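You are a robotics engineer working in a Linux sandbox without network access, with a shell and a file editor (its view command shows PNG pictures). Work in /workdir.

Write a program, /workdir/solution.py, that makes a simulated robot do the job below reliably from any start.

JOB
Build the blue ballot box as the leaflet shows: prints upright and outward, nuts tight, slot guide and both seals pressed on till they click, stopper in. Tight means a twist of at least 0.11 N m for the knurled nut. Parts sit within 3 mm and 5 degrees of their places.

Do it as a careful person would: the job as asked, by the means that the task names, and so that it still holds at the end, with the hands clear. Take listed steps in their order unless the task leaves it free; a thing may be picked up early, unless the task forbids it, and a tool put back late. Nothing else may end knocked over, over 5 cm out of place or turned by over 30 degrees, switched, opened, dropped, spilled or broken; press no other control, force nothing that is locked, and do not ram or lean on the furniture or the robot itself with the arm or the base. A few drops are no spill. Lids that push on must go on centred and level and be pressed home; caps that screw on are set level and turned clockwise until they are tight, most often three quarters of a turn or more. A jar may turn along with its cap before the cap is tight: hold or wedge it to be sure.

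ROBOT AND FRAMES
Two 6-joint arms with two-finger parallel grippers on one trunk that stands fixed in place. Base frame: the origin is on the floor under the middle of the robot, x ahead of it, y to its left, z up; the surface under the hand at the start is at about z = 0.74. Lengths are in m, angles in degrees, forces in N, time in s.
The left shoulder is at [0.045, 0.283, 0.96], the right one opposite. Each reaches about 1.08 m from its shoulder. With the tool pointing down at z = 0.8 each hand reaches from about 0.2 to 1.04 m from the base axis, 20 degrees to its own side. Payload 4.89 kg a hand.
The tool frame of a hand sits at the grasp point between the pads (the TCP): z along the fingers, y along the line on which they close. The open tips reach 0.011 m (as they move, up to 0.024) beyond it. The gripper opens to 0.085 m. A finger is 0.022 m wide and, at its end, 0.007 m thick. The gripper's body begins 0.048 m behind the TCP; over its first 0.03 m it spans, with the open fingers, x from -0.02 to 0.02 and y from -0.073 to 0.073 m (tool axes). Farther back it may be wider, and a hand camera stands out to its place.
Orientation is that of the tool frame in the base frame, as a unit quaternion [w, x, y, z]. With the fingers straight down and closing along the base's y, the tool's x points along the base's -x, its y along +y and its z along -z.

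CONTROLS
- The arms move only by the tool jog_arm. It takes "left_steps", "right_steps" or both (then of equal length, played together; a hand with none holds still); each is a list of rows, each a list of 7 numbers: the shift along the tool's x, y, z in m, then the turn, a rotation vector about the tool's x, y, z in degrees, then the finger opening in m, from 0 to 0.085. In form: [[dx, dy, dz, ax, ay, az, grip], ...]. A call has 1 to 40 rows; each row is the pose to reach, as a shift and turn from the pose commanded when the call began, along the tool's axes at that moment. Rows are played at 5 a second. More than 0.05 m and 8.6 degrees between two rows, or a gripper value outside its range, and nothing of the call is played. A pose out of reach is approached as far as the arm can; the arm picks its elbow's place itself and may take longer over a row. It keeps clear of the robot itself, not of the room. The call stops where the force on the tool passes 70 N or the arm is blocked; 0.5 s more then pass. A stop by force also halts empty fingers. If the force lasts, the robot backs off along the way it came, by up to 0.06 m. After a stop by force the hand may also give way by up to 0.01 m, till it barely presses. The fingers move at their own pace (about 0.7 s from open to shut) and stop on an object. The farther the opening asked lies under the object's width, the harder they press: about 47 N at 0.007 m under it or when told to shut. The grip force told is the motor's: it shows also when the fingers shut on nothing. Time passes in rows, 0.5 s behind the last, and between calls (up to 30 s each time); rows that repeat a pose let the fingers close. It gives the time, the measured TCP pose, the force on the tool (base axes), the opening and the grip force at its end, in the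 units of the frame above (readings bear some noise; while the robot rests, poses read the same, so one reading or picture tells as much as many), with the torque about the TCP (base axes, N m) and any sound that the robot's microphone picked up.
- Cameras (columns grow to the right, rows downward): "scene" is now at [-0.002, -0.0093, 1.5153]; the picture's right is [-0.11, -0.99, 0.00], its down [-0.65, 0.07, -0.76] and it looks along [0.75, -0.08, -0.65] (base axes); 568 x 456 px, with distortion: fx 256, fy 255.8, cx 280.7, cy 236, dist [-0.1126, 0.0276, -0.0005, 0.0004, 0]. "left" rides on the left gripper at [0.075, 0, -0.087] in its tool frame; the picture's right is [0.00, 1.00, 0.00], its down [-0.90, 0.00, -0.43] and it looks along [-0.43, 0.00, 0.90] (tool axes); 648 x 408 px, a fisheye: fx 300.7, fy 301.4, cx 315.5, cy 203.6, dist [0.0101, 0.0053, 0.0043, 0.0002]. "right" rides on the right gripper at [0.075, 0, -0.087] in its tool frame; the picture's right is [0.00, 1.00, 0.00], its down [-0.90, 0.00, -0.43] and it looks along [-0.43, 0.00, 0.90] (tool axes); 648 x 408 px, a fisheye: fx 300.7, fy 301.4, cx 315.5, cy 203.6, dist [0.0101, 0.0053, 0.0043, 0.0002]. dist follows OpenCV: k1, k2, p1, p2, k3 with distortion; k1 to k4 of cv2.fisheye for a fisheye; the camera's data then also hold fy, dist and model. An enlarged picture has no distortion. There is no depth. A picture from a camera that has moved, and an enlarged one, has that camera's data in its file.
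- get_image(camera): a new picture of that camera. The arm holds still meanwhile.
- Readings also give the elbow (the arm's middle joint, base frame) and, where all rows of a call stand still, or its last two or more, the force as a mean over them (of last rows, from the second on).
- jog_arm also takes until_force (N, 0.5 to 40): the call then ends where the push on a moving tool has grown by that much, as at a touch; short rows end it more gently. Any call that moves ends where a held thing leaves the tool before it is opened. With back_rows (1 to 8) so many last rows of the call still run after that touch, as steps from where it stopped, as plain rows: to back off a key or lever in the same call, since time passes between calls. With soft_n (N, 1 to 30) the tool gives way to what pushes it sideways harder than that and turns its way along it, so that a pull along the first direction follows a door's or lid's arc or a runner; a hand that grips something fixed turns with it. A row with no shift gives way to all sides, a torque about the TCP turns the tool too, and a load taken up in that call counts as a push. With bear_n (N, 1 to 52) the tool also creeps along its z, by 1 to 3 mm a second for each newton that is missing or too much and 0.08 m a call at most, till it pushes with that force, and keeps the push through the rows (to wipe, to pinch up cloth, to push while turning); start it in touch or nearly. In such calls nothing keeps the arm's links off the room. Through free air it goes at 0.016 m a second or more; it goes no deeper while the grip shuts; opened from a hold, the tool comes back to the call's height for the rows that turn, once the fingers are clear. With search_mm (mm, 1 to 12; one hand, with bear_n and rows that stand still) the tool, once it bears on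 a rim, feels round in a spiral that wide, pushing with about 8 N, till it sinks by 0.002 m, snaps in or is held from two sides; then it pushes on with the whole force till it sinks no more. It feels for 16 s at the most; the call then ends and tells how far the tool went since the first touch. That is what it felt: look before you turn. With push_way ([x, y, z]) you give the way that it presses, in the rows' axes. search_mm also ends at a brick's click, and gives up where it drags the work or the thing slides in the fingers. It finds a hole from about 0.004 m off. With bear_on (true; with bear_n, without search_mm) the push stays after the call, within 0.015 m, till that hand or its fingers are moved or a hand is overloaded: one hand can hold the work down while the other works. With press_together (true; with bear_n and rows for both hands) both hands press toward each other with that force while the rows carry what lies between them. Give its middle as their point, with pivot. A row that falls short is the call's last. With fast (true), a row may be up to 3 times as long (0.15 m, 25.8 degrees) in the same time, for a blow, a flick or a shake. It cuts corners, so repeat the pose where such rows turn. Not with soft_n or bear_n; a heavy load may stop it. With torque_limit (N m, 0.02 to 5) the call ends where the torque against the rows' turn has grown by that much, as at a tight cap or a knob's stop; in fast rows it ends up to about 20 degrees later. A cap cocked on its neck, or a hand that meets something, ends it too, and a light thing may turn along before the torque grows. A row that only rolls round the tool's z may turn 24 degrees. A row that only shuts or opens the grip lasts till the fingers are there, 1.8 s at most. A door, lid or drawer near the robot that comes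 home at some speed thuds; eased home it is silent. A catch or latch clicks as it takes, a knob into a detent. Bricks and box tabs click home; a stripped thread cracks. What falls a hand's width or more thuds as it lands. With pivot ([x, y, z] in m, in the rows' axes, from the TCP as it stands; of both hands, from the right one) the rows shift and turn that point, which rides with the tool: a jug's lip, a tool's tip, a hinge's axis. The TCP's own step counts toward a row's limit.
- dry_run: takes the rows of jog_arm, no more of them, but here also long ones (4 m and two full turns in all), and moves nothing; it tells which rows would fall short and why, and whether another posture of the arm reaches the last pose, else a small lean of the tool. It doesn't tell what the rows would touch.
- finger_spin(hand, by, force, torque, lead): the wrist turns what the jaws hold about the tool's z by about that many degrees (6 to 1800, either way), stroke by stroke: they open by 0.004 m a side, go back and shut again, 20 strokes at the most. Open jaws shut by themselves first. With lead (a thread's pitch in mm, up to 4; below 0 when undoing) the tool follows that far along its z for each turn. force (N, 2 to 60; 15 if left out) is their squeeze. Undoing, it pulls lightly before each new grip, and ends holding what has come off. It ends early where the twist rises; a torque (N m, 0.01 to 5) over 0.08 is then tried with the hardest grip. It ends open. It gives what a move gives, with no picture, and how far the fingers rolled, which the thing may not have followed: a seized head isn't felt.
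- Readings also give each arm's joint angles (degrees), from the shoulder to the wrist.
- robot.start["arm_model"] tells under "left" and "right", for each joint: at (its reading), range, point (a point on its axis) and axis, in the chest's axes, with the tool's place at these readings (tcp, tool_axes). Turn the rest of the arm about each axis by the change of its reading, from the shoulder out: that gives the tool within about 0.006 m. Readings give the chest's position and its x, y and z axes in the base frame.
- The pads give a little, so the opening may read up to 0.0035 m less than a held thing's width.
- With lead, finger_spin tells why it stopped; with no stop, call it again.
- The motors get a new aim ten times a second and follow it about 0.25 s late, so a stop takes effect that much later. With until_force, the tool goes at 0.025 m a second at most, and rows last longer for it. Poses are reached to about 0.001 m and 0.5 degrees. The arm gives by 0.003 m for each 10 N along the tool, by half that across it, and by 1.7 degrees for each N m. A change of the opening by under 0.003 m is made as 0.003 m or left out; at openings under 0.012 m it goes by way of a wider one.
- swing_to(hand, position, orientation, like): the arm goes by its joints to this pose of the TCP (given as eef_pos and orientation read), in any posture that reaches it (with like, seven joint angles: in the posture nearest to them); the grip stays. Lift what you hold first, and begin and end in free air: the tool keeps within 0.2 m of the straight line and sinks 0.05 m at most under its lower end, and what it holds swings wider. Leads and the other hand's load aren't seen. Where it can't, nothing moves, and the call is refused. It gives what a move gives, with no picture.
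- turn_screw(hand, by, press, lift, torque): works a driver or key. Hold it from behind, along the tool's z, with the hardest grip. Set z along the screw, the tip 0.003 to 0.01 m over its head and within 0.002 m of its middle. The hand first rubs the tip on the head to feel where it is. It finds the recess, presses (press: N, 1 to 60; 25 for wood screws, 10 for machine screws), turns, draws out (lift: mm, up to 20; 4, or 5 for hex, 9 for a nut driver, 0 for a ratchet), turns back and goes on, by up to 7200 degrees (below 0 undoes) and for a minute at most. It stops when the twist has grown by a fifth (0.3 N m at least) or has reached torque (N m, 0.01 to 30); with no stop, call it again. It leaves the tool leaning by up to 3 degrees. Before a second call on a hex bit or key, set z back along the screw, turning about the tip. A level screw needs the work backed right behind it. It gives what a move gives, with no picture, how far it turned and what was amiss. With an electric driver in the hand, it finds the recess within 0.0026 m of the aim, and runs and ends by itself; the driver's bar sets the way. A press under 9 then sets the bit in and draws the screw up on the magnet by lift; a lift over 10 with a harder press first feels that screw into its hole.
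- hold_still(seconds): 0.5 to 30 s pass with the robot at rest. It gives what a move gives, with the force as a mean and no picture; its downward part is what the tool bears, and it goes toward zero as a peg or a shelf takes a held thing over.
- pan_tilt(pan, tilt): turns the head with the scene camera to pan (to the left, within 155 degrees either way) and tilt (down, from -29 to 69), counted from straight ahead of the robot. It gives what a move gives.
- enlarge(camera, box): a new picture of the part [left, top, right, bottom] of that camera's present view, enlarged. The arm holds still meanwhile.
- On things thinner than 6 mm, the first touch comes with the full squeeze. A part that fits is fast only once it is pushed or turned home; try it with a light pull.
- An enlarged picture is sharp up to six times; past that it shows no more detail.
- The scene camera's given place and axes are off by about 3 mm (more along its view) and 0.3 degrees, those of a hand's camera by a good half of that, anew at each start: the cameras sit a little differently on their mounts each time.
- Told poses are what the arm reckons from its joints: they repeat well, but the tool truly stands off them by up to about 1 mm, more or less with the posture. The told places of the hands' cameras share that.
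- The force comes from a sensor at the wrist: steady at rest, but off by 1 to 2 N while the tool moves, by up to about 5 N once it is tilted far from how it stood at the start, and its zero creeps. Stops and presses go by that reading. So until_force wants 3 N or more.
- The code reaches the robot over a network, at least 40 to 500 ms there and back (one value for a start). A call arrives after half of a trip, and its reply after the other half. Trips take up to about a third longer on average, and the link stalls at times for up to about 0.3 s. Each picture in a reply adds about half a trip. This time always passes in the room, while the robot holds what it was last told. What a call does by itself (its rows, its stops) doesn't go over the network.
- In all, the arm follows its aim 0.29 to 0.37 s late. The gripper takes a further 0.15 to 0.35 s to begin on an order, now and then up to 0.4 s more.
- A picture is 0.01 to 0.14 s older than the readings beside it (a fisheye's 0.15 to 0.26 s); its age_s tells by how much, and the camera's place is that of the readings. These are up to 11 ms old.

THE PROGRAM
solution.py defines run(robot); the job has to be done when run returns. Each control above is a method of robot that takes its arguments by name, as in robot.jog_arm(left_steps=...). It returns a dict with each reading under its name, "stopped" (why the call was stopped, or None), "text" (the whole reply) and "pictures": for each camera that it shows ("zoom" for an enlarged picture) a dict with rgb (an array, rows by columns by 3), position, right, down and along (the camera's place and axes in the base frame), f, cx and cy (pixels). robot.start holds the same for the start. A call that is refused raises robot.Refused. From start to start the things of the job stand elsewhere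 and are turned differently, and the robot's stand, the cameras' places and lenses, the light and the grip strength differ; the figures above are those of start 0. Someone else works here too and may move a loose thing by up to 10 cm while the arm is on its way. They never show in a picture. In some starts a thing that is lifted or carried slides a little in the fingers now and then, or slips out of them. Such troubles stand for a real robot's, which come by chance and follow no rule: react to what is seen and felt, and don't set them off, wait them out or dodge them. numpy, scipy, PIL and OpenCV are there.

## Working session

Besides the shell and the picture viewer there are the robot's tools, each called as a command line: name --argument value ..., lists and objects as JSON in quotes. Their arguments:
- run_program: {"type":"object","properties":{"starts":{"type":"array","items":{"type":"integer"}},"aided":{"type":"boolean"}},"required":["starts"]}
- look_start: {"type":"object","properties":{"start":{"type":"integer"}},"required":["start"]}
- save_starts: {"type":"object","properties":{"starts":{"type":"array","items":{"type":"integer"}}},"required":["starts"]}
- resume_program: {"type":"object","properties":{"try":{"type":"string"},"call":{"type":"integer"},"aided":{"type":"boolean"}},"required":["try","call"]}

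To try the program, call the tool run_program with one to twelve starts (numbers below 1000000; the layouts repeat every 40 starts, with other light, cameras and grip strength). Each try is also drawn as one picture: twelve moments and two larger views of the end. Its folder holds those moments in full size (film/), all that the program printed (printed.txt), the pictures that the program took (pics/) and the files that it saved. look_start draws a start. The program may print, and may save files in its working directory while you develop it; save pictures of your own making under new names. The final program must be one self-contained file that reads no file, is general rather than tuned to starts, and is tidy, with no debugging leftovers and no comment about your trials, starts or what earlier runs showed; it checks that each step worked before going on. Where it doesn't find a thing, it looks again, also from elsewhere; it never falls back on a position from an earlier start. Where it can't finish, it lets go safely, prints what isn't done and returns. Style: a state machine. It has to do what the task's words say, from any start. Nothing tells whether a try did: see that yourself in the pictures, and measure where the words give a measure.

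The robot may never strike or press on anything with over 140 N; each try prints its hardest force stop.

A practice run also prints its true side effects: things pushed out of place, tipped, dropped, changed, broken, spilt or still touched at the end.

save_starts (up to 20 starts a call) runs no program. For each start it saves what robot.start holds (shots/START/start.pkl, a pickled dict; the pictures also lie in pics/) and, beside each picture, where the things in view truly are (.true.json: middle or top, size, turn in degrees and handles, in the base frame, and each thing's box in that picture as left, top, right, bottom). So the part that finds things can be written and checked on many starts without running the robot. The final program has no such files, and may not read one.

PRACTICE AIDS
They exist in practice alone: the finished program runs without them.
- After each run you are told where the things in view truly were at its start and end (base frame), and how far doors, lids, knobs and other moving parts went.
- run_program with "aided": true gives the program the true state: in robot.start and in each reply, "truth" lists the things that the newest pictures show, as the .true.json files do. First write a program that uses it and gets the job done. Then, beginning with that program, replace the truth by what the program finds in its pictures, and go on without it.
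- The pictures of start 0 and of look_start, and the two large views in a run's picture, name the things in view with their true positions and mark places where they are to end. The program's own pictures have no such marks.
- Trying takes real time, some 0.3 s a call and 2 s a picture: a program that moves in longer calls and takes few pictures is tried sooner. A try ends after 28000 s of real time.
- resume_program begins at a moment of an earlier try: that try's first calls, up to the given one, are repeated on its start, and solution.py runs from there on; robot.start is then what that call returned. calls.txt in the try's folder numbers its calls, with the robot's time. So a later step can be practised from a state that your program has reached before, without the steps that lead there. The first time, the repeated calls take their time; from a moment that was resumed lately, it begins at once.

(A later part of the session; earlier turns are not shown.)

```bash
cd /workdir; cat dev/p6_bench.py
```

```text
# ---------------------------------------------------------------- the things on the table

COUNTS = {"base": 1, "top": 1, "rack": 1, "post": 4, "guide": 1, "stopper": 1, "stand": 1, "seal": 2, "nut": 4}
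SUPPORTS = ("base", "top", "holder", "rack")
WORK_DEPTH, BARE_DEPTH = 0.47, 0.39
ASKEW = 7
NOTHING = np.zeros((0, 15))
BACKDROP = Shape([block((0, 300), (0, 1800), (50, 300))])
CLUTTER = Shape([block((175, 500), (0, 500), (0, 68)), block((0, 175), (150, 500), (0, 68))])
SIDE_WALL = Shape([block((0, 1500), (-1200, -925), (0, 2000))]).boxes(np.eye(4))


class Thing:
    """A part or a stand.

    While it is carried, source is where it was taken from, and haunts lists the poses and carriers it could fall back to.
    origin is the pose from which the robot has slid it, in its own frame.
    """

    def __init__(self, kind, pose, carrier=None):
        self.kind, self.shape, self.pose, self.carrier = kind, SHAPES[kind], pose, carrier
        self.haunts, self.fitted = [], False
        self.width, self.source, self.origin = 0.0, pose, np.eye(4)

    def boxes(self):
        return self.shape.boxes(self.pose)

    def spread(self, scale=1.0):
        """How far a fit may take it from where it is thought to be."""
        if self.kind in PANELS and self.carrier:
            return RESTING * [0.5 * scale, 0.5 * scale, 1, 2, 1, 0.5 * scale]
        if lean_of(self.pose) > ASKEW or self.kind in PANELS:
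            return spread_of(self.kind, self.pose, 2 * scale, 0.7, 2 * scale, 1.5)
        if self.kind == "stopper" and not self.fitted:
            return RESTING * [scale, scale, 3, 6, 12, scale]
        if self.kind in ROUND:
            return RESTING * [scale, scale, scale if self.fitted else 1, 1, 1, 0.01]
        return RESTING * [scale, scale, 1, 1, 1, scale]


def joined(things):
    """These things as one shape, in the frame of the first."""
    if len(things) == 1:
        return things[0].shape
    parts = [thing.shape.moved(inv(things[0].pose) @ thing.pose) for thing in things]
    return Shape([solid for part in parts for solid in part.solids], [line for part in parts for line in part.lines])


class Bench:
    """What is known of the table and the things on it."""

    def __init__(self):
        self.things = []
        self.edge, self.left_end = MAP_CORNER[0], np.inf
        self.behind = self.beside = NOTHING

    def all(self, kind):
        return [thing for thing in self.things if thing.kind == kind]

    def one(self, kind):
        return self.all(kind)[0]

    def loose(self, kind):
        return [thing for thing in self.all(kind) if not thing.fitted]

    def add(self, kind, pose, carrier=None):
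        self.things.append(Thing(kind, pose, carrier))
        return self.things[-1]

    def with_riders(self, thing):
        """The thing and all that it carries."""
        return [thing] + [each for rider in self.things if rider.carrier is thing for each in self.with_riders(rider)]

    def with_posts(self, thing):
        return [thing] + [post for post in self.all("post") if post.fitted and post.carrier is thing]

    def move(self, thing, pose):
        """Sets a thing's pose; what it carries and what it is fitted to go along."""
        change = pose @ inv(thing.pose)
        while thing.fitted:
            thing = thing.carrier
        for each in self.with_riders(thing):
            each.pose = change @ each.pose

    def boxes(self, *without):
        fences = [SIDE_WALL, self.behind, self.beside]
        return np.vstack(fences + [thing.boxes() for thing in self.things if thing not in without])

    def fence(self):
        """Marks off what stands behind the work, where the top plate may lie farthest back, and to the left of it."""
        back = self.edge + WORK_DEPTH
        for top in self.loose("top"):
            x, y, _ = apply(top.pose, TOP.corners).max(0) + 0.04
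            self.behind = np.vstack([BACKDROP.boxes(at(back, y, TABLE)), BACKDROP.boxes(at(max(back, x), -0.9, TABLE))])
        for rack in self.all("rack"):
            self.left_end = rack.pose[1, 3] + 0.17
            self.beside = CLUTTER.boxes(at(self.edge, self.left_end, TABLE))

    def within(self, kind, depth, spots):
        """Which spots lie within that depth of the table; for a nut, also short of the print on the left."""
        x, y = np.transpose(spots)
        return (x > self.edge - 0.01) & (x < self.edge + depth) & ((y < self.left_end) | (kind != "nut"))

    def screens(self, *without):
        return [(thing.shape, thing.pose) for thing in self.things if thing not in without]

    def ground(self, kind, spots):
        """The points over these spots on which such a thing could have landed."""
        spots = spots[self.within(kind, WORK_DEPTH if kind == "top" else BARE_DEPTH, spots)]
        points = np.column_stack([spots, np.full(len(spots), TABLE)])
        for thing in self.things:
            if thing.kind in SUPPORTS:
                slab = thing.boxes()[0]
                over = (np.abs((points - slab[:3]) @ slab[6:12].reshape(2, 3).T) < slab[3:5]).all(1)
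                points[over, 2] = np.maximum(points[over, 2], slab[2] + slab[5])
        return points

    def find_fallen(self, kind, views, hints=(), mirages=()):
        """The pose of a thing that isn't known yet and the evidence for it; mirages are poses that have proved wrong."""
        slabs, bodies, tint = [], [(SHAPES[kind], pose) for pose in mirages], TINT_OF.get(kind)
        for thing in self.things:
            solids = thing.shape.solids
            if thing.kind in SUPPORTS and not tint:
                slabs.append((Shape(solids[:1], thing.shape.lines), thing.pose))
            if not tint or TINT_OF.get(thing.kind) == tint:
                bodies.append((Shape(solids[thing.kind in SUPPORTS:]), thing.pose))
        back = self.edge + BARE_DEPTH if kind in PANELS else np.inf
        masks = [view.unexplained(slabs, bodies, 0.0 if tint else self.edge, back) for view in views]
        if tint:
            masks = [mask & (cv2.blur(np.float32(tinted(view, tint)[0]), (9, 9)) > 0.1) for view, mask in zip(views, masks)]
        return fallen(kind, [view.only(mask) for view, mask in zip(views, masks)], self.ground, hints)

    def haunts(self, thing):
        """Where a thing that is lifted could fall back to: its place, or any free one of the same stand."""
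        stand = thing.carrier
        if thing.kind in PANELS and stand:
            sites = [slot @ site(x) for slot in RACK_SLOTS for x in range(-36, 37, 12)]
        elif thing.kind == "post" and stand:
            sites = [site(x, 0, 10) for x in PEGS]
        else:
            return [(thing.pose, stand)]
        others = self.boxes(thing, stand)
        poses = [at(*(stand.pose @ T - thing.pose)[:3, 3]) @ thing.pose for T in sites]
        return [(pose, stand) for pose in poses if clearance(thing.shape.boxes(pose), others) > 0]

    def root(self, thing):
        return self.root(thing.carrier) if thing.carrier else thing

    def find_moved(self, root, view):
        """Looks for a carrier with all that it carries within 12 cm of its place; tells if it is elsewhere."""
        family = self.with_riders(root)
        shape, spread, screens = joined(family), RESTING * [5, 5, 1, 1, 1, 8], self.screens(*family)
        shifts = [(x, y) for x in range(-120, 121, 40) for y in range(-120, 121, 40) if np.hypot(x, y) < 130]
        pose, share = max((locate([view], shape, site(x, y) @ root.pose, spread, screens, 1) for x, y in shifts),
                          key=lambda fit: fit[1])
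        moved = share > 0.45 and (apart(pose, root.pose) > 4 * MM or angle_between(pose, root.pose) > 3)
        if moved:
            self.move(root, pose)
        return moved

    def missing(self):
        return [kind for kind, count in COUNTS.items() if len(self.all(kind)) < count]

    def survey(self, views):
        """Finds in these views what isn't known yet."""
        if not self.things:
            self.edge = table_edge(views)
        for kind in self.missing():
            for pose, share in find(kind, views, self.screens(), self.edge):
                taken = kind != "stand" and any(apart(pose, thing.pose) < 0.018 for thing in self.things)
                sure = share > (0.42 if kind in ("nut", "rack", "guide", "stopper") else 0.52)
                if sure and not taken and self.within(kind, WORK_DEPTH, pose[:2, 3]) and kind in self.missing():
                    self.add(kind, levelled(pose, TABLE) if kind in ("base", "top", "rack") else pose)
            self.fence()
        for stopper in self.loose("stopper"):
            seated = any(apart(stand.pose, stopper.pose) < 0.012 for stand in self.all("stand"))
            if lean_of(stopper.pose) < 2:
                stopper.pose = levelled(stopper.pose, TABLE + 7 * MM * seated)
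        if self.all("rack") and not self.all("window"):
            for slot, kind in zip(RACK_SLOTS, RACK_PANELS):
                pose = self.one("rack").pose @ slot
                self.add(kind, pose @ rz(180 * (pose[1, 0] > 0)), self.one("rack"))
        if len(self.loose("post")) == 4 and not self.all("holder"):
            feet = np.array([post.pose[:3, 3] for post in self.all("post")])
            way = np.linalg.svd(feet - feet.mean(0))[2][0]
            guess = at(*feet.mean(0)[:2], TABLE) @ rz(np.degrees(np.arctan2(way[1], way[0])))
            holder = self.add("holder", best_fit(views, HOLDER, [(guess, RESTING * [2, 2, 1, 1, 1, 1])], self.screens())[0])
            for post in self.all("post"):
                post.carrier = holder


# ---------------------------------------------------------------- grips and seats

STAND_OFF = 0.07
SPARE, SCANT = 14 * MM, 6 * MM
Grip = collections.namedtuple("Grip", "pose width cost spare", defaults=[SPARE])
HANDOVER_INSET = 55
EITHER_WAY = (0, 10, -10, 20, -20, 30, -30, 40)


def pinches(width, low, high, sites, tilts=(0, 10, 20, 30, 40), cost=0.0):
    """Grips across y at these sites of a part, with the pads covering the heights low to high (mm); the first tilt is best."""
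    grips = []
    for tilt in tilts:
        slope, aside = np.radians(abs(tilt)), 0.15 * tilt
        inset = ((high - low) / 2 - (10 - abs(aside)) * np.sin(slope)) / np.cos(slope)
        tool = site(z=(high + low) / 2) @ pointing(0, tilt) @ site(-aside, 0, inset) @ at(z=-finger_tip(width * MM))
        grips += [Grip(T @ tool, width * MM, cost + abs(tilt - tilts[0]) / 30) for T in sites]
    return grips


def all_round(step, T=np.eye(4)):
    return [T @ rz(turn) for turn in range(0, 360, step)]


RIM_SITES = [T for turn, y in ((0, 78.7), (90, 103.7), (180, 78.7), (270, 103.7)) for x in (-30, 0, 30)
             for T in all_round(180, rz(turn) @ site(x, y))]
GRIPS = {
    "base": pinches(3.9, FLOOR + 1.25, RIM, RIM_SITES, (0, -5, 5, -10, 10)),
    "rack": pinches(20, 12, 29, [T for x in (-40, 40) for T in all_round(180, site(x, -58, 0, 90))], (0, 15, 30)),
    "holder": pinches(60, 2.5, 10, [T for x in (-98, -56, 0, 56, 98) for T in all_round(180, site(x))], (0,)),
    "post": pinches(22, 84, 110, all_round(90)),
    "window": pinches(3, 88, 109, [site(14 - 58)], (40, 50)),
    "printed": pinches(3, 88, 109, [site(14 - 83)], (40, 50, 30, 20)),
    "top": [grip for roll in (0, 12, -12, 24, -24)
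            for grip in pinches(9, -15, 15, all_round(180, site(0, 14, 35) @ rx(roll)), (0, 10, 20, 30), abs(roll) / 20)],
    "nut": pinches(19.5, 3.5, 14, all_round(15), EITHER_WAY),
    "seal": pinches(16, 3.5, 15, all_round(15), EITHER_WAY),
    "guide": pinches(28, 9, 19, all_round(180), EITHER_WAY),
    "stopper": pinches(11.6, 14.5, 28, all_round(180), EITHER_WAY),
}
LIFTS = {"base": 0, "rack": 0, "holder": 0, "post": 0.045, "window": 0.035, "printed": 0.035, "top": 0.03,
         "nut": 0.025, "seal": 0.025, "guide": 0.025, "stopper": 0.03}


CROSSWISE = {"post": [(axis, 22, (0, 0, z)) for axis in (0, 1) for z in range(11, 100, 11)],
             "nut": [(1, 19.5, (0, 0, 9)), (2, 14, (0, 0, 7))], "seal": [(1, 16, (0, 0, 8)), (2, 17.1, (0, 0, 8.5))],
             "guide": [(axis, width, (x, 0, z)) for axis, width, z in ((1, 28, 13), (2, 19, 9.5)) for x in (-35, 0, 35)],
             "stopper": [(0, 33.6, (0, 0, 21)), (0, 33.6, (0, 0, 24.5)), (1, 11.6, (0, 0, 21))]}
HALFWAY = {"post": [ry(90), ry(-90), rx(90), rx(-90)], "stopper": [rx(102), rx(-102)]}


def turning_grips(thing, attitude, spin):
    """Grips that stay level and off the ground both as the thing lies and in that attitude; spin turns a round one."""
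    ups = np.array([(thing.pose @ rz(spin))[2, :3], attitude[2, :3]])
    grounds = (thing.shape.points @ ups.T).min(0) + [1.4 * MM, 1.4 * MM if lean_of(attitude) < 1 else -2.6 * MM]
    if thing.kind == "stopper":
        ups, grounds = np.vstack([ups, UP]), np.append(grounds, 14.2 * MM)
    grips, shallowest = [], (-6 if thing.kind == "post" else -2.5) * MM
    for (axis, width, spot), way in itertools.product(CROSSWISE[thing.kind], (1, -1)):
        across = way * np.eye(3)[axis]
        if np.abs(ups @ across).max() > 0.45:
            continue
        flat, frame = unit(np.cross(ups[0], across)), site(*spot)
        frame[:3, :3] = np.stack([flat, across, np.cross(flat, across)], 1)
        for lean, aside in itertools.product(range(-60, 61, 15), (0, -3, 3, -6, 6)):
            T = frame @ ry(lean) @ site(aside)
            steep = -ups @ T[:3, 2]
            tips = apply(T, rectangle(11, width / 2 + 13.5, 0))
            deepest = min(7 * MM, ((tips @ ups.T - grounds) / np.maximum(steep, 0.01)).min())
            for inset, spare in ((deepest, SPARE), (deepest, SCANT), (shallowest, SCANT)):
                if steep.min() > 0.3 and deepest > shallowest:
                    cost = 1.5 - inset / (5 * MM) + abs(aside) / 10 + 3 * ((1 - steep) ** 2).sum() + (spare == SCANT)
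                    grips.append(Grip(rz(spin) @ T @ at(z=inset - finger_tip(width * MM)), width * MM, cost, spare))
    return grips


def corner_grips(x, y):
    """Grips on the box, low on the outer edges of its post at that corner."""
    return pinches(22, 25, 45, [site(x, y, 0, turn) @ site(-23) for turn in (180 * (x > 0), -90 * np.sign(y))], (40, 30))


def rough_grips(thing):
    """Grips from above across a part however it lies; it may turn in them."""
    grips, points = [], apply(thing.pose, thing.shape.points)
    for T in all_round(15, levelled(thing.pose, points[:, 2].min())):
        low, high = np.percentile(apply(inv(T), points) / MM, (0, 100), 0)
        (x, y, _), width = (low + high) / 2, high[1] - low[1]
        if width * MM < 1.2 * np.median(thing.shape.high - thing.shape.low):
            for aside in (0, -6, 6):
                grips += pinches(width, 2.5, high[2], [inv(thing.pose) @ T @ site(x + aside, y)], EITHER_WAY, abs(aside) / 4)
    return grips + [grip._replace(cost=grip.cost + 1, spare=SCANT) for grip in grips]


def edge_grips(panel):
    """Grips on a fallen panel's ends and corners; a hand that is steeper than the panel hooks one finger under it."""
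    half, grips = panel.shape.high[0] / MM, []
    sites = [site(-half, 0, z) @ ry(90) for z in np.linspace(12, PANEL_HIGH - 12, 5)]
    sites += [site(4 - half, 0, z) @ ry(slant) for z, slant in ((4, 45), (PANEL_HIGH - 4, 135))]
    for end, place, hook, depth in itertools.product(all_round(180), sites, range(-60, 61, 15), (18, 11)):
        slope = np.radians(abs(hook))
        T = end @ place @ site(z=depth / 2) @ rx(hook) @ site(z=depth / 2 * np.cos(slope)) @ at(z=-finger_tip(3 * MM))
        if lean_of(panel.pose @ T @ DOWN) < 66:
            cost = (hook / 25) ** 2 + (18 - depth) / 5
            grips += [Grip(each, 3 * MM, cost, (depth * np.sin(slope) + 7) * MM) for each in all_round(180, T)]
    return grips


def squared(hold):
    """A panel's pose in the fingers once they have pressed it into their own plane."""
    tips = at(z=finger_tip(3 * MM))
    hold = tips @ rx(-np.degrees(np.arctan(hold[2, 1] / hold[1, 1]))) @ inv(tips) @ hold
    return at(y=-hold[1, 3]) @ hold


def taking_over(kind):
    """The right hand's grip on a panel, near enough to one end for its camera to see that edge."""
    return pinches(3, 88, 109, [site(SHAPES[kind].high[0] / MM - HANDOVER_INSET, turn=180)], (0,))[0]


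def approach(T):
    """The poses that a hand passes when it comes to T along its fingers."""
    return [T @ at(z=-d) for d in (0, 0.02, 0.045, STAND_OFF)]


def lifting(kind, T):
    """The poses that a hand passes when it grips such a part at T and lifts it."""
    return approach(T) + [at(z=LIFTS[kind]) @ T]


class Seat:
    """Where a part belongs on its host, and how far above that it enters and first comes to rest (mm)."""

    def __init__(self, kind, host, pose, symmetry, entry, rest=0.0, corner=None):
        self.kind, self.host, self.pose, self.symmetry, self.corner = kind, host, pose, symmetry, corner
        self.entry, self.rest = entry * MM, rest * MM
        self.hover = self.entry + (12 if corner is None else 22) * MM
        self.push = {"post": 8, "nut": 10, "seal": 12, "stopper": 16}.get(kind, 4)
        self.part = None
        self.done = False

    def poses(self, bench):
        return all_round(self.symmetry, bench.one(self.host).pose @ self.pose)

    def way(self, pose):
        """The part's poses from over the seat down into it."""
        return [at(z=self.hover) @ pose, at(z=self.rest) @ pose]

    def holds(self, bench, thing):
        """Whether the thing is taken to rest in this seat."""
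        return any(norm((thing.pose - T)[:2, 3]) < 3 * MM and -1.5 * MM < (thing.pose - T)[2, 3] < self.rest + 1.8 * MM
                   and (lean_of(thing.pose) if self.kind in ROUND else angle_between(thing.pose, T)) < ASKEW
                   for T in self.poses(bench))


def box_seats():
    deck = FLOOR + POST_HIGH
    over = deck + PLATE
    rods = [(k, *CORNERS[k], ROD_TIPS[k]) for k in (0, 2, 1, 3)]
    seats = [Seat("post", "base", site(x, y, FLOOR), 90, tip - FLOOR) for k, x, y, tip in rods]
    seats += [Seat("window", "base", rz(turn) @ site(0, -90, FLOOR), 180, POST_HIGH) for turn in (90, 270)]
    seats += [Seat("printed", "base", rz(turn) @ site(0, -65, FLOOR), 360, POST_HIGH) for turn in (0, 180)]
    seats += [Seat("top", "base", site(z=deck), 180, max(ROD_TIPS) - deck)]
    seats += [Seat("nut", "base", site(x, y, over), 45, tip - over, 5, k) for k, x, y, tip in rods]
    seats += [Seat("seal", "base", site(x, y, tip - 9.2), 45, 9.2, 1.1, k) for k, x, y, tip in rods[:2]]
    seats += [Seat("guide", "top", site(0, SLOT_Y, PLATE - 7), 180, 7, 1.2)]
    return seats + [Seat("stopper", "guide", site(z=9), 180, 10, 2)]
```

```bash
cd /workdir; cat runs/049_start5013/printed.txt | head -50; grep -n -E "DROPPED|TROUBLE|hunt|inspect|==" runs/049_start5013/trace.txt | head -80
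```

```text
POSTS: the post has left the fingers
NUTS: the top isn't where it was
RECOVER: the nut has left the fingers
RECOVER: the right hand was held up on its way
NUTS: list index out of range
RECOVER: the nut has left the fingers
NUTS: list index out of range
NUTS: list index out of range
NUTS: list index out of range
Not done: 1 x top, 2 x nut, 2 x seal, 1 x guide, 1 x stopper
 483 1353.3 end wall 2397 cpu 400
1:   0    0.0 == SURVEY wall 0 cpu 0
27:  24   31.6 == MAKE_ROOM wall 193 cpu 34
34:  33   78.9 == MAKE_ROOM wall 226 cpu 36
35:  33   78.9 == POSTS wall 227 cpu 36
44:  49  117.4 == POSTS wall 273 cpu 41
49:  56  136.8 DROPPED post row 10 of 18 0.7475 -0.3377 0.9644 yaw 15.63 lean 0.24
50:  57  138.4 TROUBLE the post has left the fingers | check_load < _dropping_travel < go < align < fit < fit_next < step
51:  57  138.4 == RECOVER wall 291 cpu 43
53:  59  142.1   hunt post [ 0.7488 -0.3371]
60:  61  143.9   inspect post 0.7512 -0.3201 0.7513 yaw 5.88 lean 1.72
62:  67  166.2   inspect -> 0.7478 -0.3209 0.7507 yaw 5.95 lean 0.51
63:  67  166.2   hunt -> 0.7478 -0.3209 0.7507 yaw 5.95 lean 0.51
64:  67  166.2 == POSTS wall 357 cpu 64
74:  85  219.4 == POSTS wall 421 cpu 71
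83: 101  259.5 == POSTS wall 479 cpu 77
92: 117  300.8 == POSTS wall 544 cpu 84
93: 117  300.8 == PANELS wall 544 cpu 84
108: 153  387.6 == RACK wall 664 cpu 93
109: 153  387.6 == PANELS wall 664 cpu 93
125: 182  457.7 == RACK wall 768 cpu 103
126: 182  457.7 == PANELS wall 769 cpu 103
144: 216  539.1 == RACK wall 910 cpu 115
145: 216  539.1 == PANELS wall 910 cpu 115
161: 248  613.2 == RACK wall 1023 cpu 126
162: 248  613.2 == PANELS wall 1023 cpu 126
163: 248  613.2 == TOP wall 1023 cpu 126
173: 268  660.7 == TOP wall 1087 cpu 134
174: 268  660.7 == NUTS wall 1087 cpu 134
195: 314  801.6 == NUTS wall 1399 cpu 157
216: 363  946.2 == NUTS wall 1651 cpu 181
221: 372  968.3 TROUBLE the top isn't where it was | update < align < fit < fit_next < step
222: 372  968.3 == RECOVER wall 1677 cpu 184
224: 375  974.6   hunt top [ 0.8179 -0.2506]
226: 376 1006.9 TROUBLE the nut has left the fingers | check_load < arrive < travel < _dropping_travel < go < scan < hunt < find_again < recover < step
227: 376 1006.9 == RECOVER wall 1819 cpu 235
229: 378 1007.9   hunt nut [ 0.7773 -0.2489]
233: 380 1039.6   inspect nut 0.8186 -0.2509 0.7641 yaw -180.00 lean 180.00
235: 381 1054.9 TROUBLE the right hand was held up on its way | arrive < travel < _dropping_travel < close_looks < inspect < hunt < find_again < recover < step
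236: 381 1054.9 == RECOVER wall 1960 cpu 293
237: 383 1058.1 == NUTS wall 1972 cpu 293
241: 389 1072.2 TROUBLE list index out of range | one < align < fit < fit_next < step
242: 389 1072.2 == RECOVER wall 1985 cpu 294
244: 391 1080.5 DROPPED nut row 3 of 8 0.8566 -0.4803 0.7653 yaw -0.00 lean 0.47
245: 392 1082.3 TROUBLE the nut has left the fingers | check_load < _dropping_travel < go < set_down < put_away < recover < step
246: 392 1082.3 == RECOVER wall 1999 cpu 297
248: 394 1085.9   hunt nut [ 0.8565 -0.4803]
254: 397 1089.3   inspect nut 0.9022 -0.3790 0.7458 yaw -116.63 lean 59.00
256: 403 1114.3   inspect -> 0.8992 -0.3915 0.7497 yaw 74.66 lean 89.97
257: 403 1114.3   hunt -> 0.8992 -0.3915 0.7497 yaw 74.66 lean 89.97
258: 403 1114.3 == NUTS wall 2057 cpu 317
265: 415 1147.8   inspect nut 0.8950 -0.5668 0.7538 yaw -15.34 lean 90.00
267: 421 1159.2   inspect -> 0.8930 -0.5661 0.7495 yaw 73.60 lean 90.00
275: 434 1198.9   inspect nut 0.6969 -0.4000 0.7400 yaw -16.40 lean 0.00
277: 440 1211.5   inspect -> 0.6974 -0.3997 0.7404 yaw -0.00 lean 0.03
281: 446 1233.1 TROUBLE list index out of range | one < align < fit < fit_next < step
282: 446 1233.1 == RECOVER wall 2227 cpu 342
286: 456 1257.3 == NUTS wall 2309 cpu 389
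290: 462 1302.1 TROUBLE list index out of range | one < align < fit < fit_next < step
291: 462 1302.1 == RECOVER wall 2336 cpu 390
295: 469 1319.9 == NUTS wall 2359 cpu 394
299: 475 1332.3 TROUBLE list index out of range | one < align < fit < fit_next < step
300: 475 1332.3 == GIVE_UP wall 2370 cpu 396
```

```bash
cd /workdir; sed -n 174,226p runs/049_start5013/trace.txt; cat dev/lv.py; cat dev/lf.py; cat dev/debug.py
```

```text
 268  660.7 == NUTS wall 1087 cpu 134
 268  660.7   stand_by right nut at 0.6839 -0.3872 0.7400 yaw -0.00 lean 0.00 tilt 0 spare 14
 271  667.6    see v70 nut [0.86] [ 0.1  0.7 -0.3] [-0. -0. -0.]
 273  674.0   pinch -> gap 0.0201
 276  680.5    see v71 top [0.9] [-0.2  0.1  0.3] [-0.1 -0.1 -0. ]
 277  680.5    see v72 other [0.8, 0.8] [-0.2 -0.2  0.4] [-0.  -0.1  0. ]
 278  680.5    see v73 other [0.87] [-0.6  0.4  0. ] [-0. -0.  0.]
 279  686.6   settle -> [-0.2  0.2 -0.5] [-0.   0.1  0.1]
 281  692.5   insert -> [-0.1  0.2  4.7] [-0.   0.   0.1]
 284  696.5    see v74 nut [0.79, 0.79] [-0.1  0.3 -0.5] [-0.  0. -0.]
 288  704.5    see v75 nut [0.76, 0.76] [-0.9 -0.4 -0. ] [-0. -0.  0.]
 291  715.5    see v76 nut [0.78, 0.78] [ 0.4  0.3 -0.1] [-0. -0.  0.]
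 294  726.5    see v77 nut [0.82, 0.81] [-0.5 -0.3 -0.1] [-0. -0.  0.]
 297  737.5    see v78 nut [0.78, 0.78] [0.1 0.1 0.2] [-0. -0.  0.]
 300  748.4    see v79 nut [0.82, 0.82] [0.1 0.2 0.2] [ 0. -0. -0.]
 304  760.7    see v80 nut [0.85] [-0.2 -0.3 -0.2] [-0. -0. -0.]
 307  770.2    see v81 nut [0.82, 0.82] [-0.2  0.  -0.2] [ 0. -0. -0.]
 308  777.1      ! right row 15 (right hand): the torque grew by the amount asked [0.1 0.5 0.8] z 0.8922 gap 0.0187
 310  781.5    see v82 nut [0.78, 0.78] [ 0.2 -0.  -0.4] [-0. -0. -0.]
 312  797.9      ! right stopped: the twist at the wrist rose to the torque asked for [0.8 0.3 0.3] z 0.8922 gap 0.0296
 314  801.6   screw_down -> 0.8849 -0.1631 0.8641 yaw 15.80 lean 0.00
 314  801.6 == NUTS wall 1399 cpu 157
 314  801.6   stand_by right nut at 0.7039 -0.7059 0.7400 yaw -0.00 lean 0.00 tilt 0 spare 14
 317  807.6    see v83 nut [0.82, 0.82] [-0.2  0.3 -0.1] [-0. -0. -0.]
 319  815.0   pinch -> gap 0.0201
 322  820.0    see v84 top [0.86, 0.86] [ 0.1  0.2 -0. ] [-0.  -0.   0.3]
 323  820.0    see v85 other [0.77, 0.78] [-0.1  0.4 -0.1] [-0.   0.1 -0. ]
 324  820.0    see v86 other [0.74] [-0.7  0.1  0. ] [-0. -0. -0.]
 328  830.5   settle -> [-0.3 -0.4  0.2] [-0.3 -0.2 -0.3]
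 330  836.3   insert -> [-0.3  0.1  4.6] [-0.3 -0.2 -0.3]
 333  840.4    see v87 nut [0.8, 0.8] [ 0.1 -0.4 -0.2] [-0.  0. -0.]
 337  848.5    see v88 nut [0.78, 0.78] [-1.2  0.2 -0.2] [-0. -0.  0.]
 341  861.4    see v89 nut [0.77, 0.77] [ 0.  -0.2  0.1] [-0.  0.  0.]
 344  872.3    see v90 nut [0.74, 0.74] [ 0.1 -0.  -0.1] [ 0. -0.  0.]
 347  883.4    see v91 nut [0.77, 0.77] [ 0.   0.1 -0.1] [ 0. -0.  0.]
 350  894.8    see v92 nut [0.78, 0.79] [-0.2 -0.3  0.2] [ 0. -0.  0.]
 353  905.4    see v93 nut [0.78, 0.78] [-0.   0.2 -0.2] [ 0. -0.  0.]
 356  916.4    see v94 nut [0.82, 0.82] [-0.1  0.2  0.2] [-0. -0.  0.]
 357  922.7      ! right row 14 (right hand): the torque grew by the amount asked [-0.2 -0.2 -0.3] z 0.8923 gap 0.0187
 359  926.4    see v95 nut [0.78, 0.79] [ 0.1 -0.1 -0.6] [-0. -0.  0.]
 361  942.6      ! right stopped: the twist at the wrist rose to the torque asked for [ 0.5  0.6 -0.7] z 0.8927 gap 0.0296
 363  946.2   screw_down -> 0.7474 -0.3381 0.8640 yaw 16.07 lean 0.00
 363  946.2 == NUTS wall 1651 cpu 181
 363  946.2   stand_by right nut at 0.8043 -0.3733 0.7400 yaw -0.00 lean 0.01 tilt 30 spare 14
 367  955.0    see v96 nut [0.94] [-0.6  0.3 -0.5] [ 0.  0. -0.]
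 369  961.9   pinch -> gap 0.0184
 372  968.3    see v97 top [0.4, 0.4] NONE
 372  968.3 TROUBLE the top isn't where it was | update < align < fit < fit_next < step
 372  968.3 == RECOVER wall 1677 cpu 184
 373  972.1   find_again top
 375  974.6   hunt top [ 0.8179 -0.2506]
 376 1006.9      ! right heard: thud, thud, thud [ 0.3  0.8 -0.7] z 1.0536 gap 0.0853
 376 1006.9 TROUBLE the nut has left the fingers | check_load < arrive < travel < _dropping_travel < go < scan < hunt < find_again < recover < step
exec(open('/workdir/dev/layouts.py').read())
import functools
@functools.lru_cache(8)
def log_of(run): return load(run)
def case(run,i,k=0):
    e=log_of(run)[i]; f=e['fits'][k]; v=view_of(e); v.camera=f['camera']
    shape=Shape([Solid(p,s) for p,s in zip(f['solids'],f.get('sharp',[True]*99))],f['lines']); screens=[(SHAPES[n],T) for n,T in f['screens']]
    return v,shape,f,screens
def overlay(v,shape,poses,screens,gain=1.4,size=None,crop=False):
    im=np.clip(v.rgb[...,::-1]*gain,0,255).astype(np.uint8); uvs=[]
    for T,col in zip(poses,[(0,255,0),(0,0,255),(255,255,0)]):
        if T is None: continue
        uv=v.project(apply(T,outline(v,shape,T,screens,6)[0])); uvs.append(uv)
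        for u,w in uv: cv2.circle(im,(int(u*16),int(w*16)),16,col,-1,cv2.LINE_AA,4)
    if crop:
        a=np.vstack(uvs); o=np.maximum(a.min(0)-25,0).astype(int); h=(a.max(0)+25).astype(int); im=im[o[1]:h[1],o[0]:h[0]]
    if size: s=size/max(im.shape[:2]); im=cv2.resize(im,None,fx=s,fy=s,interpolation=cv2.INTER_AREA if s<1 else cv2.INTER_CUBIC)
    return im
def tile(ims,cols,name='/tmp/m.png',labels=None):
    h=max(i.shape[0] for i in ims); w=max(i.shape[1] for i in ims); rows=-(-len(ims)//cols); out=np.zeros((h*rows,w*cols,3),np.uint8)
    for k,im in enumerate(ims):
        y,x=h*(k//cols),w*(k%cols); out[y:y+im.shape[0],x:x+im.shape[1]]=im
        if labels: cv2.putText(out,labels[k],(x+4,y+18),0,0.6,(0,255,255),2)
    cv2.imwrite(name,out)
def diff(A, B): return '%s %s' % (np.round((A - B)[:3, 3] * 1000, 1), np.round(rotvec_of(A @ inv(B)), 1))
if __name__=='__main__' and len(sys.argv)>1 and sys.argv[0].endswith('lv.py'):
    ims=[];lab=[]
    for a in sys.argv[1:]:
        run,i,*k=a.split(':'); e=log_of(run)[int(i)]
        if not e['fits'] or k==['r']: im=np.clip(view_of(e).rgb[...,::-1]*1.4,0,255).astype(np.uint8); ims.append(cv2.resize(im,(600,600*im.shape[0]//im.shape[1])))
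        else:
            v,shape,f,scr=case(run,int(i),int(k[0]) if k else 0); ims.append(overlay(v,shape,[f['seen'],f['prior']],scr,size=600))
        lab.append(a[-12:])
    tile(ims,min(3,len(ims)),labels=lab)
import zlib
def job_at(run,call=None,robot=None):
    C=load(run,'cp.pkl'); n=max(k for k in C if call is None or k<=call); S=pickle.loads(zlib.decompress(C[n]))
    class R:
        start=start_of(int(run.split('start')[1])); Refused=ValueError
    job=Job(robot or R); b=job.bench; b.__dict__.update(S['bench'],things=[]); th=lambda i: None if i is None else b.things[i]
    for d in S['things']: t=b.add(d['kind'],d['pose']); t.__dict__.update(d,shape=t.shape)
    for t in b.things: t.carrier,t.haunts=th(t.carrier),[(p,th(c)) for p,c in t.haunts]
    for a,d in zip((job.builder.right,job.builder.left),S['arms']): a.__dict__.update(d,robot=robot,load=th(d['load']))
    for s,d in zip(job.seats,S['seats']): s.__dict__.update(done=d['done'],part=th(d['part']))
    job.state=State[S['state']]; return job
def survey_views(run): return [view_of(e) for i,e in enumerate(log_of(run)[:12]) if i not in (0,5)]
# usage: lf.py RUN:view[:k] ... -> /tmp/m.png ; draws the find_fallen results on their views
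exec(open('/workdir/dev/lv.py').read())
def fcase(run, i, k=0):
    L = log_of(run); f = L[i]['fallen'][k]; views = []
    for j, scr in zip(f['views'], f['screens']):
        v = view_of(L[j]); v.screens = [(hand_at(g), T) for g, T in scr if g is not None]; views.append(v)
    b = Bench(); b.edge = f['edge']
    for kind, T in f['things']: b.add(kind, T)
    return f, views, b
if __name__ == '__main__' and sys.argv[0].endswith('lf.py'):
    ims, lab = [], []
    for a in sys.argv[1:]:
        run, i, *k = a.split(':'); f, views, b = fcase(run, int(i), int(k[0]) if k else 0)
        for j, v in zip(f['views'], views):
            ims.append(overlay(v, SHAPES[f['kind']], [f['pose']], [], size=400)); lab.append('%s v%d %.2f' % (run[-3:], j, f['weight']))
    tile(ims, min(4, len(ims)), labels=lab)


# ---- development only
import pickle, time, zlib, base64, traceback
np.set_printoptions(precision=4, suppress=True, linewidth=200)
LOG, TRACE, SPY, T0 = [], [], [], time.time()
def note(*a): TRACE.append('%4d %6.1f ' % (SPY[0].n, SPY[0].clock) + ' '.join(map(str, a)))
def say(*a): note(*a); print(TRACE[-1], flush=True)
def show(T): return '%.4f %.4f %.4f yaw %.2f lean %.2f' % (*T[:3, 3], yaw_of(T), lean_of(T))
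def diff(A, B): return '%s %s' % (np.round((A - B)[:3, 3] * 1000, 1), np.round(rotvec_of(A @ inv(B)), 1))
def name_of(shape): return next((k for k, s in SHAPES.items() if s is shape), 'other')
class Spy:
    def __init__(s, robot): s.r, s.n, s.Refused, s.start, s.texts, s.clock = robot, 0, robot.Refused, robot.start, [], 0.0
    def __getattr__(s, name):
        def call(**k):
            r = getattr(s.r, name)(**k); s.n += 1; s.last = r; s.clock = r.get('clock', s.clock)
            s.texts.append('%d %s %s\n%s\n' % (s.n, name, {a: (len(b), np.round(b[-1], 4).tolist()) if a.endswith('steps') else b for a, b in k.items()}, r['text']))
            odd = [l for l in r['text'].splitlines() if l.startswith(('heard', 'stopped'))]
            h = 'left' if 'left_steps' in k else 'right'
            if odd: note('     !', h, '; '.join(o.replace('stopped in ', '').replace('the force on the tool changed by as much as was asked', 'touch').split(';')[0] for o in odd)[:110], np.round(r[h + '_contact_force'], 1), 'z %.4f' % r[h + '_eef_pos'][2], 'gap', r[h + '_finger_gap'])
            return r
        return call
_view = Arm.view
def _logged(self, points, *a, **k):
    v = _view(self, points, *a, **k); v.index = len(LOG)
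    LOG.append(dict(n=SPY[0].n, hand=self.name, tool=self.pose.copy(), gap=self.gap, camera=v.camera.copy(), fix=self.mount_error.copy(), fits=[],
                    f=v.f, cx=v.centre[0], cy=v.centre[1], jpg=cv2.imencode('.png', v.rgb.astype(np.uint8))[1]))
    return v
Arm.view = _logged
_fit_near = fit_near
def fit_near(view, shape, pose, spreads, screens):
    shares = []
    global locate
    _locate = locate
    def locate(*a, **k):
        r = _locate(*a, **k); shares.append(r); return r
    try: seen = _fit_near(view, shape, pose, spreads, screens)
    finally: locate = _locate
    LOG[view.index]['fits'].append(dict(solids=[s.points for s in shape.solids], sharp=[s.sharp for s in shape.solids], lines=shape.lines, prior=pose, spreads=spreads, fits=shares, seen=seen, camera=view.camera.copy(),
                                        screens=[(name_of(s), T) for s, T in screens]))
    note('   see v%d' % view.index, name_of(shape), [round(s, 2) for _, s in shares], diff(seen, pose) if seen is not None else 'NONE')
    return seen
def traced(cls, name, before=None, after=None):
    f = getattr(cls, name)
    def g(s, *a, **k):
        if before: note(' ', name, before(s, *a, **k))
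        r = f(s, *a, **k)
        if after: note(' ', name, '->', after(s, r, *a, **k))
        return r
    setattr(cls, name, g)
traced(Builder, 'stand_by', lambda s, arm, t, g: '%s %s at %s tilt %d spare %d' % (arm.name, t.kind, show(t.pose), lean_of(t.pose @ g.pose @ DOWN), g.spare * 1000))
traced(Builder, 'pinch', None, lambda s, r, arm, t, g: 'gap %.4f' % arm.gap)
traced(Builder, 'tow', lambda s, t: show(t.pose))
traced(Builder, 'present', None, lambda s, r: '%.4f %s' % (r, show(s.left.load.pose)))
traced(Builder, 'slide', lambda s, arm, t, goal: '%s %s' % (t.kind, diff(goal, t.pose)), lambda s, r, arm, t, goal: diff(t.pose, goal))
traced(Builder, 'set_down', lambda s, arm, pose, *a, **k: show(pose))
traced(Builder, 'settle', None, lambda s, r, arm, pose: diff(arm.load.pose, pose))
traced(Builder, 'insert', None, lambda s, r, arm, seat, pose: diff(arm.load.pose, pose))
traced(Builder, 'screw_down', None, lambda s, r, seat: show(seat.part.pose))
traced(Builder, 'press_home', lambda s, seat: s.right.heard, lambda s, r, seat: s.right.heard)
traced(Crew, 'search', lambda s, kind: kind)
traced(Crew, 'hunt', lambda s, kind, near, *a: '%s %s' % (kind, near), lambda s, r, *a: show(r.pose))
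traced(Crew, 'inspect', lambda s, kind, pose, *a: '%s %s' % (kind, show(pose)), lambda s, r, *a: r and show(r.pose))
traced(Builder, 'put_aside', lambda s, t, avoid: '%s %s' % (t.kind, show(t.pose)))
_find_fallen = Bench.find_fallen
def _logged_fallen(s, kind, views, hints=(), mirages=()):
    t0 = time.process_time(); pose, w = _find_fallen(s, kind, views, hints, mirages)
    note('   fallen', kind, ['v%d' % v.index for v in views], 'hints %d' % len(hints), '%.2f' % w, pose is not None and show(pose), 'cpu %.1f' % (time.process_time() - t0))
    LOG[views[0].index].setdefault('fallen', []).append(dict(kind=kind, views=[v.index for v in views], hints=list(hints), mirages=list(mirages), pose=pose, weight=w, edge=s.edge, things=[(t.kind, t.pose.copy()) for t in s.things],
        screens=[[(next((k for k in range(90) if hand_at(k) is sh), None), T) for sh, T in v.screens] for v in views]))
    return pose, w
Bench.find_fallen = _logged_fallen
traced(Crew, 'find_again', lambda s, t: t.kind)
traced(Arm, 'calibrate', None, lambda s, r: '%s %.2f %s' % (s.name, s.trust, diff(s.mount_error, np.eye(4))))
traced(Bench, 'survey', None, lambda s, r, views: 'edge %.3f missing %s\n' % (s.edge, s.missing()) + '\n'.join('      %s %s' % (t.kind, show(t.pose)) for t in s.things))
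def checkpoint(job, spy):
    b = job.bench; T = b.things; ix = lambda t: T.index(t) if t in T else None
    S = dict(n=spy.n, bench=dict(b.__dict__, things=None), things=[dict(t.__dict__, shape=None, carrier=ix(t.carrier), haunts=[(p, ix(c)) for p, c in t.haunts]) for t in T],
             arms=[dict(a.__dict__, robot=None, load=ix(a.load), lens=dict(a.lens, rgb=np.zeros(a.lens['rgb'].shape, np.uint8))) for a in (job.builder.right, job.builder.left)],
             seats=[dict(s.__dict__, part=ix(s.part)) for s in job.seats], state=job.state.name, interrupted=job.interrupted.name,
             trouble=(str(job.trouble), ix(getattr(job.trouble, 'missed', None))))
    return zlib.compress(pickle.dumps(S))
def restore(job, blob, spy):
    S = pickle.loads(zlib.decompress(base64.b64decode(blob))); b = job.bench; b.__dict__.update(S['bench'], things=[]); spy.n = S['n']
    th = lambda i: None if i is None else b.things[i]
    for d in S['things']:
        t = b.add(d['kind'], d['pose']); t.__dict__.update(d, shape=t.shape)
    for t in b.things: t.carrier, t.haunts = th(t.carrier), [(p, th(c)) for p, c in t.haunts]
    for a, d in zip((job.builder.right, job.builder.left), S['arms']): a.__dict__.update(d, robot=spy, load=th(d['load']))
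    job.builder.left.table = job.builder.right.table = TABLE_TOP.boxes(at(b.edge, 0, TABLE))
    for s, d in zip(job.seats, S['seats']): s.__dict__.update({k: v for k, v in d.items() if k in ('done', 'strokes')}, part=th(d['part']))
    job.state, job.interrupted, job.trouble = State[S['state']], State[S['interrupted']], Trouble(S['trouble'][0], th(S['trouble'][1]))
RESUME, STOP_AT = None, None
def run(robot):
    spy = Spy(robot); SPY[:] = [spy]; CP = {}
    if RESUME:
        class Stub: start = dict(robot.start, arm_model={h: dict(point=[[0, 0, 0]]) for h in ('left', 'right')}, pictures={h: dict(position=[0, 0, 0], right=[1, 0, 0], down=[0, 1, 0], along=[0, 0, 1]) for h in ('left', 'right')}, **{'chest position': [0, 0, 0]})
        for h in ('left', 'right'): Stub.start.update({h + '_orientation': [1, 0, 0, 0], h + '_eef_pos': [0, 0, 0], h + '_finger_gap': 0, h + '_contact_force': [0, 0, 0]})
        spy.start = Stub.start
    job = Job(spy)
    if RESUME: restore(job, RESUME, spy)
    try:
        last = None
        while job.state is not State.END and job.state.name != STOP_AT:
            CP[spy.n] = checkpoint(job, spy)
            note('==', job.state.name, 'wall %d cpu %d' % (time.time() - T0, time.process_time()))
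            before = job.trouble
            job.state = job.step()
            if job.trouble is not before: note('TROUBLE', job.trouble, '|', ' < '.join(f.name for f in traceback.extract_tb(job.trouble.__traceback__)[::-1] if f.name != 'g'))
        CP[spy.n] = checkpoint(job, spy)
        say('end wall %d cpu %d' % (time.time() - T0, time.process_time()))
    except Exception:
        traceback.print_exc(); note(traceback.format_exc())
    finally:
        [pickle.dump(LOG[k:k + 30], open('log%02d.pkl' % (k // 30), 'wb')) for k in range(0, len(LOG), 30)]; pickle.dump(CP, open('cp.pkl', 'wb'))
        open('trace.txt', 'w').write('\n'.join(TRACE) + '\n'); open('texts.txt', 'w').write('\n'.join(spy.texts))
```

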